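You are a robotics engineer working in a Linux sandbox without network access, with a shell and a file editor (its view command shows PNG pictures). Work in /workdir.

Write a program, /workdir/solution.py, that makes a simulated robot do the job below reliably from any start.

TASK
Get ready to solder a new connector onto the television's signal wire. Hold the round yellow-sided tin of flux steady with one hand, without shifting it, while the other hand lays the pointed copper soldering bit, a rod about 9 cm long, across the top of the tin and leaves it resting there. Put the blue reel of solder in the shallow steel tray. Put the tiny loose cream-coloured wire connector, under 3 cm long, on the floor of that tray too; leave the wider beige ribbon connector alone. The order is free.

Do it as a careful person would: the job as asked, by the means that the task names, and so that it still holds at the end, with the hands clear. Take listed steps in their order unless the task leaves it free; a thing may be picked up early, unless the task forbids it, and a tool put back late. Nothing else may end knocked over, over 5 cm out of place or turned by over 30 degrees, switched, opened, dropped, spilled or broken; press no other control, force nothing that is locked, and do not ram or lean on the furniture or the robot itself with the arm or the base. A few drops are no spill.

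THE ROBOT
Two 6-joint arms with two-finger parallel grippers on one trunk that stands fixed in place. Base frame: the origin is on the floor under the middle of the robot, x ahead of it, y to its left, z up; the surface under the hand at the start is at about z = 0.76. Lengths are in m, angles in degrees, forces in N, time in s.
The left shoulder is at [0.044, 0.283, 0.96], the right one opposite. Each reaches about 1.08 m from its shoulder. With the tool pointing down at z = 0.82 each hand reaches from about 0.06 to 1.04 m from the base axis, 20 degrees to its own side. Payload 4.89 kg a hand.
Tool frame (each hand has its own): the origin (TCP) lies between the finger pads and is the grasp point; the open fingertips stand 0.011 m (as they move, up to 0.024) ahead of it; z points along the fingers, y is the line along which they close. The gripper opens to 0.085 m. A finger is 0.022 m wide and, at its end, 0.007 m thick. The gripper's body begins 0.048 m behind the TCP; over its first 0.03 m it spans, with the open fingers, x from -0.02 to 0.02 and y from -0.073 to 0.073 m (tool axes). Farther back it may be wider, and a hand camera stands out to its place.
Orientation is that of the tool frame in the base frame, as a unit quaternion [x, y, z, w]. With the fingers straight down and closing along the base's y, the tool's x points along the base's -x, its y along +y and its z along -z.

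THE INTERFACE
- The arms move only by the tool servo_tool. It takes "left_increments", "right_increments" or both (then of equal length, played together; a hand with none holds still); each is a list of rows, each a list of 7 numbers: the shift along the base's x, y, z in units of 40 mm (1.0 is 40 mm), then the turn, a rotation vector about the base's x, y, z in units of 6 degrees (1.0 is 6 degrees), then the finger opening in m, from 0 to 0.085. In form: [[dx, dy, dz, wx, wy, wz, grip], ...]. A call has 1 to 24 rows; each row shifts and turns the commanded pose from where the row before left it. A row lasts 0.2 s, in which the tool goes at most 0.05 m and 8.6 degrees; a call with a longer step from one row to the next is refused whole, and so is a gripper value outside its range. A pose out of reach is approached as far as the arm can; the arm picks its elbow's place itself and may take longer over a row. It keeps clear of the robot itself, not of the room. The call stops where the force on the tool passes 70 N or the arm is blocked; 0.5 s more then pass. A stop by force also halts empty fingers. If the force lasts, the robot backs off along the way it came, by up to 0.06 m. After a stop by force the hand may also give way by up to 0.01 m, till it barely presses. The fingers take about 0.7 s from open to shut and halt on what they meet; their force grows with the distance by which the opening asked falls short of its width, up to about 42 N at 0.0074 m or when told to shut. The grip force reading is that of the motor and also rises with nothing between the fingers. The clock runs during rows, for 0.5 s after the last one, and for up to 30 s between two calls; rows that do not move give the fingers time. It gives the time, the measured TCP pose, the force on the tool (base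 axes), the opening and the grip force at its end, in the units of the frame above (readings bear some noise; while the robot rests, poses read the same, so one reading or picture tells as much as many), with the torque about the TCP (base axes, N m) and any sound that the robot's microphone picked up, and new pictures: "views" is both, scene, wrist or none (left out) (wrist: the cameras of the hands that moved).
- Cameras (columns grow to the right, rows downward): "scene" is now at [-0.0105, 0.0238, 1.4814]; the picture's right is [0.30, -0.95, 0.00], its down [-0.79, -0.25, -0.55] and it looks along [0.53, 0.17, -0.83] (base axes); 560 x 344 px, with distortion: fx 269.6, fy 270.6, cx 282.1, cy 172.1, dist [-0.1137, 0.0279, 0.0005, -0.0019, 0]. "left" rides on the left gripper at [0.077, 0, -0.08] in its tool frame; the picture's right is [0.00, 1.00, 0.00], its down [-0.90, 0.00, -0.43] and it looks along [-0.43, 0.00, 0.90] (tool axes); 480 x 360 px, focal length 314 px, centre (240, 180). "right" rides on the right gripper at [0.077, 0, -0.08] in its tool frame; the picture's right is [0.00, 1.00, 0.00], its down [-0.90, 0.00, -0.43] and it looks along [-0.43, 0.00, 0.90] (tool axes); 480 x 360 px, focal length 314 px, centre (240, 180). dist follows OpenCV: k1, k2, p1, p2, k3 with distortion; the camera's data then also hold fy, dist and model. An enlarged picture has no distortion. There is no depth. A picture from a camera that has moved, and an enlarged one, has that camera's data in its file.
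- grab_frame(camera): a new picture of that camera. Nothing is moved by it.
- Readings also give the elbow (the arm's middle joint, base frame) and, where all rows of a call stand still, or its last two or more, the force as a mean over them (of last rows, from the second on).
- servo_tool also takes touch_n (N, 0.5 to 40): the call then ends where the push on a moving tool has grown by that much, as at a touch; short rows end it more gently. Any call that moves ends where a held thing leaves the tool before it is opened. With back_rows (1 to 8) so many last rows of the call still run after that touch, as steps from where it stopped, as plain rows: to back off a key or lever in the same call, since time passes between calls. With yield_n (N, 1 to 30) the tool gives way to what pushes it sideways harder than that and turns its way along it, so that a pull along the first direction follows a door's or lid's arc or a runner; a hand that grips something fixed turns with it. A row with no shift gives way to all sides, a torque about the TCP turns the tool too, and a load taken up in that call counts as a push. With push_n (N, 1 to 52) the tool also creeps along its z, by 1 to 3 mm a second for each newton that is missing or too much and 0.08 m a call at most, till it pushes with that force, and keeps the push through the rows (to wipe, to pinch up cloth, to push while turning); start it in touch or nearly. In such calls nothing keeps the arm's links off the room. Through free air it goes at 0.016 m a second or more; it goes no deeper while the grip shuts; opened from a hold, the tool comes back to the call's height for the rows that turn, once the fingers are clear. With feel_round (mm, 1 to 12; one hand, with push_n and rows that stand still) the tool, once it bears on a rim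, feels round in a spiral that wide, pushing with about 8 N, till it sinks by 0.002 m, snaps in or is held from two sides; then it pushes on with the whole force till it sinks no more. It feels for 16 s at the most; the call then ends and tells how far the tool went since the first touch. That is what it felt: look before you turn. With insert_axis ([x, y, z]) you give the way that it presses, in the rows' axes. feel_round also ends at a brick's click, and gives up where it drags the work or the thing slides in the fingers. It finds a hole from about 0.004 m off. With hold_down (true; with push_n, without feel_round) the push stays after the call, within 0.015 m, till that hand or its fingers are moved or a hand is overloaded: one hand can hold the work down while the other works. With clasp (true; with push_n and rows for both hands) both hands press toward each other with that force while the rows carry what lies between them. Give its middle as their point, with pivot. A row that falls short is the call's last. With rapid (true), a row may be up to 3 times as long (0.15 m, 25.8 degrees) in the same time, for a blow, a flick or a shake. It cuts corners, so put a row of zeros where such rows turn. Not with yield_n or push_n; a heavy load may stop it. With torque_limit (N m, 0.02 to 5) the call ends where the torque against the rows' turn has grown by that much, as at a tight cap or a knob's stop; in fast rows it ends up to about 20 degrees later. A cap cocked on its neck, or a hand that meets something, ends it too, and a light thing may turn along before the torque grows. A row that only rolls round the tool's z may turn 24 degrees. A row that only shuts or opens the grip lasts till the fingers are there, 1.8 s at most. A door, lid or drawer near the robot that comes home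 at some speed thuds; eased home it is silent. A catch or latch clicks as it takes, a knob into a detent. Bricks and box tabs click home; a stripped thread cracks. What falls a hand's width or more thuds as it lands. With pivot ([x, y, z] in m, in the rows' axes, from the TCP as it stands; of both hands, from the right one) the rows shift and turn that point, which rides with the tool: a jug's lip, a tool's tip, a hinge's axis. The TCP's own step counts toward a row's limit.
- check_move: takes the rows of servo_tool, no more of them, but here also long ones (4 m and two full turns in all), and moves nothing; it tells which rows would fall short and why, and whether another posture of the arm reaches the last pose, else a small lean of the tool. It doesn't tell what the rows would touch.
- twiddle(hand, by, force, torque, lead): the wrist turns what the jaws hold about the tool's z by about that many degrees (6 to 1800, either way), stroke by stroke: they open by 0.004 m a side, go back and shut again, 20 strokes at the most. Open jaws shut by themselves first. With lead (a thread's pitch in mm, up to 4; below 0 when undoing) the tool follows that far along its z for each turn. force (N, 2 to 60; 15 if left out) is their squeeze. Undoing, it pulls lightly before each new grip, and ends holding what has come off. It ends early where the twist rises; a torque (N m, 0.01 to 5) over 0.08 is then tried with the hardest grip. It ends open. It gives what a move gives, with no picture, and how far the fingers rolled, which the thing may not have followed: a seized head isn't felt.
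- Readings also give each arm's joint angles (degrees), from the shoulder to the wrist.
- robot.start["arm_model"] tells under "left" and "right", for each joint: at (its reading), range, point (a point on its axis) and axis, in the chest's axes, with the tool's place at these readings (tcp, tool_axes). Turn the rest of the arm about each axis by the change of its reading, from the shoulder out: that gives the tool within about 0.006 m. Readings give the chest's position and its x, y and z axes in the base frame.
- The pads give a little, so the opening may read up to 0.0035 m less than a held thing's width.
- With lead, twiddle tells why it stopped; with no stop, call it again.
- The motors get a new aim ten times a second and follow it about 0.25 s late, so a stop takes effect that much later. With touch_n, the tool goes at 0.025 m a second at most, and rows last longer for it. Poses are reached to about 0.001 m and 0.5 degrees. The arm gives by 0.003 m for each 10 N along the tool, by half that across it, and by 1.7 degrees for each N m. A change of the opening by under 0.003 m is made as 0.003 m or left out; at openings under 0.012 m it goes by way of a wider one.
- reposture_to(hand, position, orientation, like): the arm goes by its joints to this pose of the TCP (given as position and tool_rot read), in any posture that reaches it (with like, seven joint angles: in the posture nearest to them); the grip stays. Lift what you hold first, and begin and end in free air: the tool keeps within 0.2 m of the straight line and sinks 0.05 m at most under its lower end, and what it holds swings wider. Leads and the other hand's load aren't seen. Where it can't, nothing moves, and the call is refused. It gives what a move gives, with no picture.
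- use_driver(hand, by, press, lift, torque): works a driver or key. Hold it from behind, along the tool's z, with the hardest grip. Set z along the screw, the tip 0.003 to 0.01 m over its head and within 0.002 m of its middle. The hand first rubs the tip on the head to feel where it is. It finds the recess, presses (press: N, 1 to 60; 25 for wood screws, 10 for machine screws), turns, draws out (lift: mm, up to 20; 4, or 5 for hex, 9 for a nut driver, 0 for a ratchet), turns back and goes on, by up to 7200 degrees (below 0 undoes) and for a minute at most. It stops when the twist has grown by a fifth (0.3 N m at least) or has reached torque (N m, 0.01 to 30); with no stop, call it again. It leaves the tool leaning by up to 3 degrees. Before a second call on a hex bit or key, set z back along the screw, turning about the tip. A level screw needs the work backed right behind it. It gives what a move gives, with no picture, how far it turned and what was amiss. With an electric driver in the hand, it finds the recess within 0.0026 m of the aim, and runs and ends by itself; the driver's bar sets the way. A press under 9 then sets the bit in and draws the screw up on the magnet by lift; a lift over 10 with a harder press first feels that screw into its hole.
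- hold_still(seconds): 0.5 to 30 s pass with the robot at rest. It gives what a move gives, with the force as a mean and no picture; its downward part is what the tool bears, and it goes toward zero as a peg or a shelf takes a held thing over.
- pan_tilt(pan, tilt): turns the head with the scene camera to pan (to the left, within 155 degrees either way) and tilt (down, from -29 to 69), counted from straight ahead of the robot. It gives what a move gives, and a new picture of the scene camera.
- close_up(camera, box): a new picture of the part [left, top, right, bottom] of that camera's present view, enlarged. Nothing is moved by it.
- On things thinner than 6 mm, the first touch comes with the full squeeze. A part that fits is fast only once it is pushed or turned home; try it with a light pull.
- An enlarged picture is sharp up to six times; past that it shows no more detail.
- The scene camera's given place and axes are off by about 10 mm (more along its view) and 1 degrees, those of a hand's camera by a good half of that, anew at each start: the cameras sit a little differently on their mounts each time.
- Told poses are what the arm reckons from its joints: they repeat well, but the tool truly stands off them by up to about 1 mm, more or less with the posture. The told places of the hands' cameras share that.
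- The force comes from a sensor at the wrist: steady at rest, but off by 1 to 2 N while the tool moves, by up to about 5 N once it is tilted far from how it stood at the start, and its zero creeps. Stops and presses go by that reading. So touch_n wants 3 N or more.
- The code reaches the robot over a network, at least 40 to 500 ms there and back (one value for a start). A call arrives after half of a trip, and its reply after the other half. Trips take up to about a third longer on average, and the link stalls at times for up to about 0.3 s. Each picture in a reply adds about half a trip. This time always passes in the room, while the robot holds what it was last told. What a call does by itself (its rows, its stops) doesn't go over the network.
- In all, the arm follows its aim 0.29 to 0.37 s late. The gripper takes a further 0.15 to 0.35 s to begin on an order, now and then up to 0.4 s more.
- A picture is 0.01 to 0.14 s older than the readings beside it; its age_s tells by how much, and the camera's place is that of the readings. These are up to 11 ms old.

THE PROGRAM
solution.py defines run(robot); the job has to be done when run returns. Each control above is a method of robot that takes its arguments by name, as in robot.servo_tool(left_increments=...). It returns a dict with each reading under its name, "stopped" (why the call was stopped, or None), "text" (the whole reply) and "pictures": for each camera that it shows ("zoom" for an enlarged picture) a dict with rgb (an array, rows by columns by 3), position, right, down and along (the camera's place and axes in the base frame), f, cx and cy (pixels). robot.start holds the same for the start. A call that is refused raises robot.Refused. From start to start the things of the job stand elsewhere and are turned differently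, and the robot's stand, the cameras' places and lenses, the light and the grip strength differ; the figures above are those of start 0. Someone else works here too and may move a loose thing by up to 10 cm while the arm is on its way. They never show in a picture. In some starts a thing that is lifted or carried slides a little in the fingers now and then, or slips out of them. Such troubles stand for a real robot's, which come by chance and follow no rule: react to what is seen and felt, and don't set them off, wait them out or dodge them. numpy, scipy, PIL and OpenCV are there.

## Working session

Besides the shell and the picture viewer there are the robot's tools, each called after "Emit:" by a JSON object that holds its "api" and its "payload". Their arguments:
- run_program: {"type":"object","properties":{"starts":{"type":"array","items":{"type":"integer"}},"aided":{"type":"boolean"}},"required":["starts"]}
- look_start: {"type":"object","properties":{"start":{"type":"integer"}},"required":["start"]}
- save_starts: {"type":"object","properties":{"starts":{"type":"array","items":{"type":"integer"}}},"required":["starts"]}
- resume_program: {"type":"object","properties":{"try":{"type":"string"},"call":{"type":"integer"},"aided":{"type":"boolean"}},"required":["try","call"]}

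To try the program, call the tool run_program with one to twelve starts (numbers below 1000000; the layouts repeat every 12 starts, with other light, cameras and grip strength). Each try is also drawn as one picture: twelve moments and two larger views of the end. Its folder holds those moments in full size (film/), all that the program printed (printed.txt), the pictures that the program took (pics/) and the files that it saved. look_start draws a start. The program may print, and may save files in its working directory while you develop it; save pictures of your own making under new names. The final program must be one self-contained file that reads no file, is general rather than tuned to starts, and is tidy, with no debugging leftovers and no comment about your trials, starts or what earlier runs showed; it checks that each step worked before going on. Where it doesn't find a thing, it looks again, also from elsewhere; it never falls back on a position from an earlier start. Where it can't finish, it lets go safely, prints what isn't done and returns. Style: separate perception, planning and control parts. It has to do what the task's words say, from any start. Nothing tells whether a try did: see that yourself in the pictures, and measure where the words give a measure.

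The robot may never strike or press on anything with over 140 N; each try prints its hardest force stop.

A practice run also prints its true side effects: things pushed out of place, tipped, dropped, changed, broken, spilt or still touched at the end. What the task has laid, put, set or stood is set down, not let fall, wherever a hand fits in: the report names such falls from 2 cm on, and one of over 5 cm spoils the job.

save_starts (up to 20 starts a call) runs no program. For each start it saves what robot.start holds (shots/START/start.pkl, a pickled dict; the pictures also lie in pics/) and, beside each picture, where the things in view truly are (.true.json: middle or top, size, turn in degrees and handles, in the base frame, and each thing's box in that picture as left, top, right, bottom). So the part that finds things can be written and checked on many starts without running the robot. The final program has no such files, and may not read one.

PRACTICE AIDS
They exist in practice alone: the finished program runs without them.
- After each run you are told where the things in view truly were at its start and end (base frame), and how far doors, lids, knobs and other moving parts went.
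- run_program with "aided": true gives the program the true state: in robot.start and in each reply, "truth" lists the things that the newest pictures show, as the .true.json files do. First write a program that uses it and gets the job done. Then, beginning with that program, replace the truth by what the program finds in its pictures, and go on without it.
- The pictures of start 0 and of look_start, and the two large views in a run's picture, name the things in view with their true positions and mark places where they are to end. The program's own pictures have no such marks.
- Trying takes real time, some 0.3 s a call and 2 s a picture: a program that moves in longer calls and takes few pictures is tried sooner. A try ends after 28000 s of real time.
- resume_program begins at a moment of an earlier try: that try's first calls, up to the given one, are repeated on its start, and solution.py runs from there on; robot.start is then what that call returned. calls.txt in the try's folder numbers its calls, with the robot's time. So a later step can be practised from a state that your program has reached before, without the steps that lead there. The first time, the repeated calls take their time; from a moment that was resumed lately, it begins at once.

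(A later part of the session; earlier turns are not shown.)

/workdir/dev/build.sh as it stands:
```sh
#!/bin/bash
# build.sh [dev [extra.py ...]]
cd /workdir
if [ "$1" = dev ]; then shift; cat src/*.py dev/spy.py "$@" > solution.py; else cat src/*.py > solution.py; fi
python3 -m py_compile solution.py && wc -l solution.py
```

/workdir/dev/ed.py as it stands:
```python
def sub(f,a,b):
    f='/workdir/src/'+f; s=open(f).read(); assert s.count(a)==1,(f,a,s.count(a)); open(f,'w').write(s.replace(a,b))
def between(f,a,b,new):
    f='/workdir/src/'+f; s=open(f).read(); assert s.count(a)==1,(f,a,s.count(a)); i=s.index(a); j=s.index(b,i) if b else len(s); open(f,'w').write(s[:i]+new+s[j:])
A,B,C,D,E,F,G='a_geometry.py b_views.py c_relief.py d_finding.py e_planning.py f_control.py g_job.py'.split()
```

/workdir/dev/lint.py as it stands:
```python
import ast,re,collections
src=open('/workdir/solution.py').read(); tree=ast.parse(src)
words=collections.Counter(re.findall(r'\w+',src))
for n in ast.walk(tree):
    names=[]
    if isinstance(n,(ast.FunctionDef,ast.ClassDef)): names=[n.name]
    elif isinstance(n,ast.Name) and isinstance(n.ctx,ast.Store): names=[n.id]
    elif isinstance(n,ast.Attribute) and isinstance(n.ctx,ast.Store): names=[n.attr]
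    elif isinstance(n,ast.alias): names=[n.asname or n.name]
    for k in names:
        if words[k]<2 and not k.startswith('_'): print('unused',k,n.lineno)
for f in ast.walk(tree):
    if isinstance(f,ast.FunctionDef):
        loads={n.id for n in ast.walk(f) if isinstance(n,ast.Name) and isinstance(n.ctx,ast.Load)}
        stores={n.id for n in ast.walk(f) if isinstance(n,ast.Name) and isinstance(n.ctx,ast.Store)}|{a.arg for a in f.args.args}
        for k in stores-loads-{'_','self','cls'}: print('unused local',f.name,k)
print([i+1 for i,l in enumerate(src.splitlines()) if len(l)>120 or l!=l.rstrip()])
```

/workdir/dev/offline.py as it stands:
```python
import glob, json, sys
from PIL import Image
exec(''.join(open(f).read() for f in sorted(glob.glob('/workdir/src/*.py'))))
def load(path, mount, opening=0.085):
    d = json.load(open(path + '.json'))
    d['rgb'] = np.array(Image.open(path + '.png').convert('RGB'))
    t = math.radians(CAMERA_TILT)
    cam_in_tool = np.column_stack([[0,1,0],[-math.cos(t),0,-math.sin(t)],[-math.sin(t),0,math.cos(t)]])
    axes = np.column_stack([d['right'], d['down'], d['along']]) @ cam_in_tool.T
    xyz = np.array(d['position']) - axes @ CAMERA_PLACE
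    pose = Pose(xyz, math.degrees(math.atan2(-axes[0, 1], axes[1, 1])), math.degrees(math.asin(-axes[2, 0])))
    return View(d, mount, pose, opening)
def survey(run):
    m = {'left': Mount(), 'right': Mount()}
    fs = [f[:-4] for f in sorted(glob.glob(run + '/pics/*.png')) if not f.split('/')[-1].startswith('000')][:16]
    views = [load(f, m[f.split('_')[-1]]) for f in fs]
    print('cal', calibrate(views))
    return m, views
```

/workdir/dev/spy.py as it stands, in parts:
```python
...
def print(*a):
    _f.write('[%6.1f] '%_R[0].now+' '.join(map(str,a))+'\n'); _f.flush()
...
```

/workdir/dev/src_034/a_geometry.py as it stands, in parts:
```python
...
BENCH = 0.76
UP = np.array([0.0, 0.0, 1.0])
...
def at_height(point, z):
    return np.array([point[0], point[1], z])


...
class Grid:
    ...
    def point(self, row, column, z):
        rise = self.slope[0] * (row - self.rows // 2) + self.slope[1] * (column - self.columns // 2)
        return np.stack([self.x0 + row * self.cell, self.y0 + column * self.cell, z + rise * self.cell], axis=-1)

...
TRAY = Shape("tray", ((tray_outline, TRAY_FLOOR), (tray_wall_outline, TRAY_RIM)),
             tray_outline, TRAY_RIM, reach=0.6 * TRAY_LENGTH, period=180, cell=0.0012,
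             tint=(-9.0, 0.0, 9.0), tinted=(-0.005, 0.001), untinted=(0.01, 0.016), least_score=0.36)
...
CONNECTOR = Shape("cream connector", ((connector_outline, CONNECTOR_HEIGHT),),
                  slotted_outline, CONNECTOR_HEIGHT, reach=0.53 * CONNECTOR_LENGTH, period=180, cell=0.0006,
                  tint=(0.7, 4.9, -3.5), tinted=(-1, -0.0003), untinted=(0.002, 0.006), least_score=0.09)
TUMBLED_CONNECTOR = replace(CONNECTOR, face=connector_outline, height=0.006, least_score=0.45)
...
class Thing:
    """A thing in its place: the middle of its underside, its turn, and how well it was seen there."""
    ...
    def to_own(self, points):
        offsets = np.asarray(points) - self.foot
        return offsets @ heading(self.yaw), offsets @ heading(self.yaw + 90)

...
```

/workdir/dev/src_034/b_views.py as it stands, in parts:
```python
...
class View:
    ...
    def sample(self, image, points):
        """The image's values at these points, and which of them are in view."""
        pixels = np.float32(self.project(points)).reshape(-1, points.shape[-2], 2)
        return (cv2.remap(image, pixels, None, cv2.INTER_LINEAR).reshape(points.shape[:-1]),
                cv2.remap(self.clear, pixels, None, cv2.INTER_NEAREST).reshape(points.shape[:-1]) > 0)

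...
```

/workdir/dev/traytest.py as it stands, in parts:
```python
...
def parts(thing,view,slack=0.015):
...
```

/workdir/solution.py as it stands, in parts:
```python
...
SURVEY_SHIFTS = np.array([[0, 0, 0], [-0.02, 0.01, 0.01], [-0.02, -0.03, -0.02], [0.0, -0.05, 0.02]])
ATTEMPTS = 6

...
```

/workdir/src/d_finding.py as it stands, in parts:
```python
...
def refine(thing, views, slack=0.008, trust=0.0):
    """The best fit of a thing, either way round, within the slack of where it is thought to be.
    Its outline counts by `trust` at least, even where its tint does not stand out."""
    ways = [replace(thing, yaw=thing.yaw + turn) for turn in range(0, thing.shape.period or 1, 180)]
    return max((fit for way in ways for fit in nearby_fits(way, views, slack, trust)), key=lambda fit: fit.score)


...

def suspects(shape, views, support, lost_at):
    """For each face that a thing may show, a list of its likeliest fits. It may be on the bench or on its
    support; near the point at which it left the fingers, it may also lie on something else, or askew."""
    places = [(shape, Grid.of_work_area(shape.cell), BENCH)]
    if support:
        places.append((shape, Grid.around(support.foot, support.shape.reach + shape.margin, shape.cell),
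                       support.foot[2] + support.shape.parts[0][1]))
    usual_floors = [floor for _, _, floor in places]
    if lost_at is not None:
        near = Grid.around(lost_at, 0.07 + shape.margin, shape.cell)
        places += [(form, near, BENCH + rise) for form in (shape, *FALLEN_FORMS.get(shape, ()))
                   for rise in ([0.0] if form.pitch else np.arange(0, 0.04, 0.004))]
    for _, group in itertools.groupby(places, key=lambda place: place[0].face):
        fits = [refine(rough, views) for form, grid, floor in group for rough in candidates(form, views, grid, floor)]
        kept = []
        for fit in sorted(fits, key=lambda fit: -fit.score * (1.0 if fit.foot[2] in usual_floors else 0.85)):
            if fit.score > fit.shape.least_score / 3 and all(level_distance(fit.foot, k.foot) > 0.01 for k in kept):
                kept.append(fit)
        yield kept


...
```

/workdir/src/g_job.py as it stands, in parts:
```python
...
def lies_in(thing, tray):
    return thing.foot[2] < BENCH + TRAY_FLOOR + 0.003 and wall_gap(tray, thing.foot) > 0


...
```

View /workdir/view/m.png

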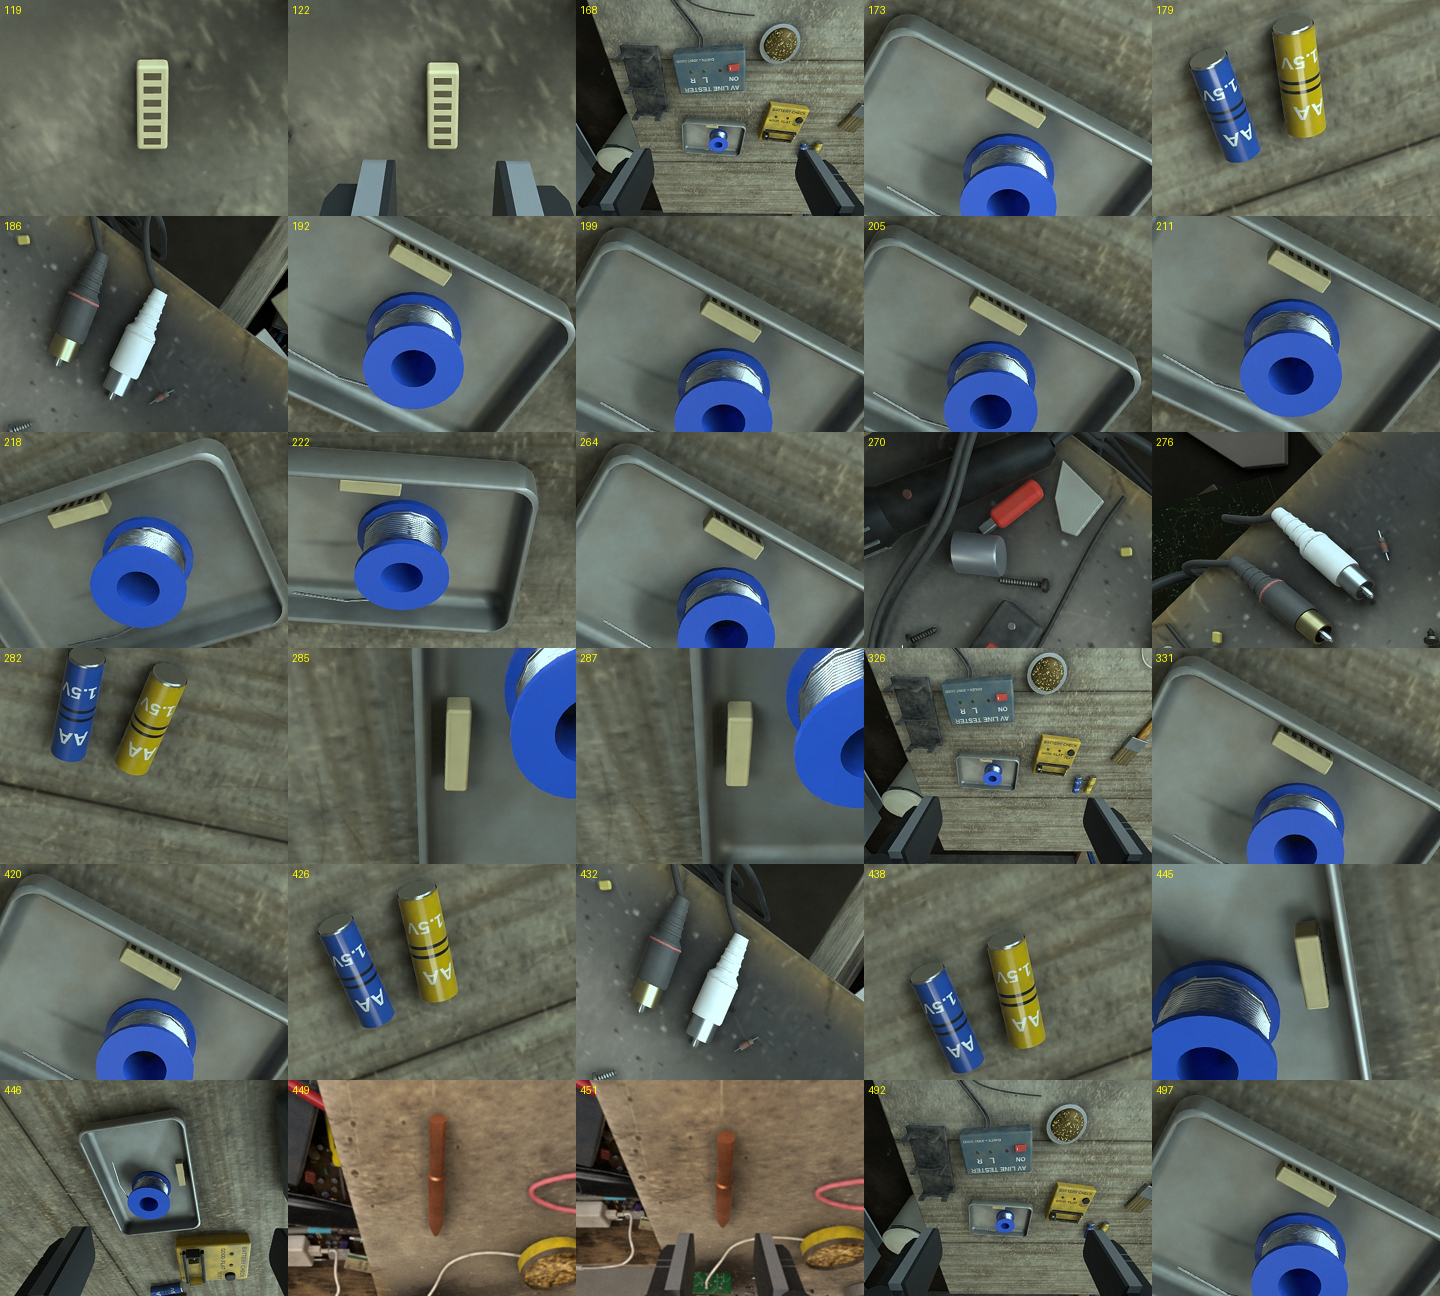

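```bash
cd /workdir && cat > /tmp/t.py <<'EOF'
exec(open('/workdir/dev/offline.py').read())
run='/workdir/runs/034_start66'
m,views=survey(run)
fs=[f[:-4] for f in sorted(glob.glob(run+'/pics/*.png')) if not f.split('/')[-1].startswith('000')]
groups=[];
for f in fs:
    kind='z' if f.endswith('zoom') else 's'
    if not groups or groups[-1][0]!=kind: groups.append((kind,[]))
    groups[-1][1].append(f)
tray=Thing(TRAY,np.array([0.860,-0.22,BENCH]),85.)
true=np.array([0.828,-0.222,0.763])
import pickle; data=[]
for gi in range(4,len(groups),2):
    vs=[load(f,m[f.split('_')[-1]]) for f in groups[gi][1]]
    zs=[load(f,m['right']) for f in groups[gi+1][1]]
    print('survey',groups[gi][1][0][-9:],len(vs),len(zs))
    for fits in suspects(CONNECTOR,vs,tray,np.array([0.825,-0.22,0.81])):
        print('  ',[(tuple(f.foot.round(3)),round(f.score,2)) for f in fits[:5]])
    for k in range(0,len(zs)-2,3):
        close=zs[k:k+3]
        if not all(v.sample(v.clear,true[None,None]+0.005*UP)[1].all() for v in close): continue
        out=[]
        for rise in (0,0.003,0.004,0.008,0.012):
            best=refine(Thing(TUMBLED_CONNECTOR,at_height(true,BENCH+rise),84.),close); out.append(round(best.score,2))
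        print('     close',k,out)
EOF
time python3 /tmp/t.py 2>&1 | sed 's/np.float64//g'
```

```text
cal 1662
survey /137_left 16 24
   [(((0.827), (-0.22), (0.763)), 0.24), (((0.915), (0.015), (0.76)), 0.16), (((0.42), (-0.163), (0.76)), 0.16), (((0.847), (-0.202), (0.763)), 0.1), (((0.843), (-0.191), (0.78)), 0.11)]
   [(((0.824), (-0.22), (0.768)), 0.51), (((0.849), (-0.209), (0.76)), 0.19), (((0.844), (-0.192), (0.78)), 0.2), (((0.856), (-0.197), (0.76)), 0.17), (((0.806), (-0.22), (0.788)), 0.2)]
     close 0 [0.35, 0.46, 0.48, 0.5, 0.42]
     close 9 [0.41, 0.48, 0.51, 0.49, 0.4]
     close 12 [0.4, 0.49, 0.51, 0.48, 0.4]
     close 15 [0.38, 0.47, 0.5, 0.49, 0.41]
     close 18 [0.38, 0.47, 0.5, 0.48, 0.42]
     close 21 [0.36, 0.47, 0.49, 0.48, 0.42]
survey /229_left 16 12
   [(((0.827), (-0.22), (0.763)), 0.23), (((0.435), (-0.268), (0.76)), 0.18), (((0.42), (-0.163), (0.76)), 0.17), (((0.916), (0.016), (0.76)), 0.16), (((0.853), (-0.195), (0.763)), 0.12)]
   [(((0.824), (-0.22), (0.768)), 0.53), (((0.851), (-0.2), (0.76)), 0.21), (((0.841), (-0.193), (0.784)), 0.21), (((0.9), (-0.181), (0.76)), 0.17), (((0.872), (-0.187), (0.784)), 0.2)]
     close 0 [0.47, 0.54, 0.54, 0.48, 0.38]
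survey /296_left 16 24
   [(((0.828), (-0.221), (0.763)), 0.24), (((0.419), (-0.163), (0.76)), 0.17), (((0.915), (0.016), (0.76)), 0.16), (((0.892), (0.018), (0.76)), 0.16), (((0.853), (-0.199), (0.763)), 0.1)]
   [(((0.83), (-0.221), (0.76)), 0.44), (((0.85), (-0.203), (0.76)), 0.2), (((0.883), (-0.206), (0.788)), 0.22), (((0.858), (-0.196), (0.76)), 0.18), (((0.843), (-0.194), (0.78)), 0.19)]
     close 0 [0.43, 0.51, 0.53, 0.48, 0.38]
     close 12 [0.42, 0.51, 0.53, 0.49, 0.39]
     close 15 [0.39, 0.5, 0.53, 0.48, 0.4]
     close 21 [0.4, 0.49, 0.51, 0.49, 0.41]
survey /385_left 16 16
   [(((0.828), (-0.221), (0.763)), 0.22), (((0.915), (0.016), (0.76)), 0.17), (((0.42), (-0.163), (0.76)), 0.16), (((0.891), (0.018), (0.76)), 0.16), (((0.849), (-0.202), (0.763)), 0.1)]
   [(((0.828), (-0.221), (0.764)), 0.51), (((0.85), (-0.204), (0.76)), 0.19), (((0.839), (-0.219), (0.76)), 0.18), (((0.858), (-0.195), (0.76)), 0.17), (((0.807), (-0.215), (0.792)), 0.19)]
     close 0 [0.41, 0.49, 0.52, 0.5, 0.42]
survey /462_left 16 14
   [(((0.828), (-0.221), (0.763)), 0.24), (((0.42), (-0.163), (0.76)), 0.16), (((0.915), (0.016), (0.76)), 0.16), (((0.848), (-0.206), (0.763)), 0.11), (((0.852), (-0.197), (0.768)), 0.11)]
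   [(((0.825), (-0.22), (0.768)), 0.51), (((0.851), (-0.209), (0.76)), 0.19), (((0.857), (-0.197), (0.76)), 0.18), (((0.843), (-0.191), (0.78)), 0.2), (((0.807), (-0.218), (0.788)), 0.19)]
     close 0 [0.39, 0.48, 0.49, 0.48, 0.41]
     close 9 [0.38, 0.47, 0.49, 0.49, 0.4]
survey /536_left 16 16
   [(((0.828), (-0.221), (0.763)), 0.22), (((0.435), (-0.268), (0.76)), 0.17), (((0.915), (0.016), (0.76)), 0.17), (((0.42), (-0.163), (0.76)), 0.17), (((0.855), (-0.196), (0.76)), 0.11)]
   [(((0.825), (-0.22), (0.768)), 0.53), (((0.854), (-0.198), (0.76)), 0.19), (((0.845), (-0.19), (0.784)), 0.21), (((0.843), (-0.201), (0.772)), 0.21), (((0.901), (-0.181), (0.76)), 0.17)]
     close 0 [0.45, 0.53, 0.54, 0.49, 0.4]
real	3m11.428s
user	3m6.223s
sys	0m4.968s
```

```bash
cd /workdir && python3 - <<'EOF'
exec(open('dev/ed.py').read())
sub(D,'''def suspects(shape, views, support, lost_at):
''','''def ground_under(point, support):
    """The z of the bench, or of the support where that covers the point."""
    if support:
        outline, top = support.shape.parts[0]
        if outline(*support.to_own(point)) < 0:
            return support.foot[2] + top
    return BENCH


def likelihood(fit, support):
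    """The score of a fit, lessened if the thing would have to lie on something unknown."""
    return fit.score * (1.0 if abs(fit.foot[2] - ground_under(fit.foot, support)) < 0.0015 else 0.85)


def suspects(shape, views, support, lost_at):
''')
sub(D,'''                       support.foot[2] + support.shape.parts[0][1]))
    usual_floors = [floor for _, _, floor in places]
''','''                       ground_under(support.foot, support)))
''')
sub(D,"key=lambda fit: -fit.score * (1.0 if fit.foot[2] in usual_floors else 0.85)):","key=lambda fit: -likelihood(fit, support)):")
EOF
cat > /tmp/t.py <<'EOF'
exec(open('/workdir/dev/offline.py').read())
run='/workdir/runs/034_start66'
m,views=survey(run)
fs=[f[:-4] for f in sorted(glob.glob(run+'/pics/*.png')) if not f.split('/')[-1].startswith('000')]
groups=[];
for f in fs:
    kind='z' if f.endswith('zoom') else 's'
    if not groups or groups[-1][0]!=kind: groups.append((kind,[]))
    groups[-1][1].append(f)
tray=Thing(TRAY,np.array([0.860,-0.22,BENCH]),85.)
for gi in range(4,len(groups),2):
    vs=[load(f,m[f.split('_')[-1]]) for f in groups[gi][1]]
    for lost in ([0.825,-0.22,0.81],[0.8406,-0.2306,0.8]):
        fits=list(suspects(CONNECTOR,vs,tray,np.array(lost)))[1]
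        print(groups[gi][1][0][-9:],[(tuple(f.foot.round(3)),round(f.score,2),lies_in(f,tray)) for f in fits[:2]])
EOF
time python3 /tmp/t.py 2>&1 | sed 's/np.float64//g'; sed -n 1,60p dev/stress.py
```

```text
cal 1662
/137_left [(((0.827), (-0.221), (0.764)), 0.5, np.True_), (((0.847), (-0.207), (0.764)), 0.21, np.True_)]
/137_left [(((0.827), (-0.221), (0.764)), 0.5, np.True_), (((0.846), (-0.207), (0.764)), 0.21, np.True_)]
/229_left [(((0.826), (-0.221), (0.764)), 0.5, np.True_), (((0.849), (-0.2), (0.764)), 0.23, np.True_)]
/229_left [(((0.826), (-0.221), (0.764)), 0.5, np.True_), (((0.849), (-0.199), (0.764)), 0.23, np.True_)]
/296_left [(((0.828), (-0.221), (0.764)), 0.5, np.True_), (((0.857), (-0.194), (0.764)), 0.19, np.True_)]
/296_left [(((0.828), (-0.221), (0.764)), 0.5, np.True_), (((0.883), (-0.206), (0.788)), 0.22, np.False_)]
/385_left [(((0.828), (-0.221), (0.764)), 0.51, np.True_), (((0.848), (-0.202), (0.764)), 0.21, np.True_)]
/385_left [(((0.828), (-0.221), (0.764)), 0.51, np.True_), (((0.848), (-0.202), (0.764)), 0.21, np.True_)]
/462_left [(((0.828), (-0.221), (0.764)), 0.5, np.True_), (((0.847), (-0.206), (0.764)), 0.2, np.True_)]
/462_left [(((0.828), (-0.221), (0.764)), 0.5, np.True_), (((0.848), (-0.208), (0.764)), 0.2, np.True_)]
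/536_left [(((0.828), (-0.221), (0.764)), 0.5, np.True_), (((0.821), (-0.214), (0.78)), 0.25, np.False_)]
/536_left [(((0.828), (-0.221), (0.764)), 0.5, np.True_), (((0.821), (-0.213), (0.78)), 0.25, np.False_)]


# ---- development only: lets each thing go once at a random point of its way, to practise the recovery ----
_DROPS={}; _RNG=[None]; _COUNT=dict(reel=1,cream=1,copper=1)
def _due(job,hand):
    if _RNG[0] is None: _RNG[0]=np.random.default_rng(int(job.robot.start['pictures']['left']['rgb'].sum())+1)
    k=job.held[hand].thing.shape.name.split()[0]
    return _DROPS.get(k,0)<_COUNT[k],k
def _drop(job,hand,k,rows,n):
    _DROPS[k]=_DROPS.get(k,0)+1
    rows=rows[:n+2]
    for r in rows[n:]: r[6]=job.held[hand].width+0.006
    for f in range(0,len(rows),24): hand._play(rows[f:f+24])
    hand.opening=rows[-1][6]; job.held[hand]=replace(job.held[hand],squeeze=1.0)
    v=hand.look(); t=[x for x in job.robot.truth if k in x['name']]
    print('DROPPED',k,'row',n,'tcp',hand.pose.xyz.round(3),[{a:x[a] for a in ('centre','size','yaw','tilt','foot_top_z') if a in x} for x in t])
    raise Setback('test drop')
_carry0=Job.carry
def _carry(job,hand,*path):
    due,k=_due(job,hand)
    if due and k!='copper':
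        rows=hand._rows(path,Hand.CARRYING); _drop(job,hand,k,rows,int(_RNG[0].integers(5,len(rows)-1)))
    _carry0(job,hand,*path)
Job.carry=_carry
_feel0=Hand.feel_to; _JOB=[None]; _init0=Job.__init__
def _init(s,r): _init0(s,r); _JOB[0]=s
Job.__init__=_init
def _feel(hand,goal,force=3.0):
    job=_JOB[0]
    if force>4:
        due,k=_due(job,hand)
        if due:
            rows=hand._rows([goal],Hand.CREEPING); _drop(job,hand,k,rows,int(_RNG[0].integers(1,len(rows)-5)))
    return _feel0(hand,goal,force)
Hand.feel_to=_feel
real	5m46.242s
user	5m41.831s
sys	0m8.876s
```

```bash
cd /workdir && python3 - <<'EOF'
exec(open('dev/ed.py').read())
sub(G,"ATTEMPTS = 6","ATTEMPTS = 8")
EOF
dev/build.sh && python3 dev/lint.py; diff dev/solution_034.py solution.py; cp solution.py dev/solution_035.py; rm -rf dev/src_035; cp -r src dev/src_035
```

```text
1342 solution.py
[]
613a614,627
> def ground_under(point, support):
>     """The z of the bench, or of the support where that covers the point."""
>     if support:
>         outline, top = support.shape.parts[0]
>         if outline(*support.to_own(point)) < 0:
>             return support.foot[2] + top
>     return BENCH
> 
> 
> def likelihood(fit, support):
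>     """The score of a fit, lessened if the thing would have to lie on something unknown."""
>     return fit.score * (1.0 if abs(fit.foot[2] - ground_under(fit.foot, support)) < 0.0015 else 0.85)
> 
> 
620,621c634
<                        support.foot[2] + support.shape.parts[0][1]))
<     usual_floors = [floor for _, _, floor in places]
---
>                        ground_under(support.foot, support)))
629c642
<         for fit in sorted(fits, key=lambda fit: -fit.score * (1.0 if fit.foot[2] in usual_floors else 0.85)):
---
>         for fit in sorted(fits, key=lambda fit: -likelihood(fit, support)):
1093c1106
< ATTEMPTS = 6
---
> ATTEMPTS = 8
```

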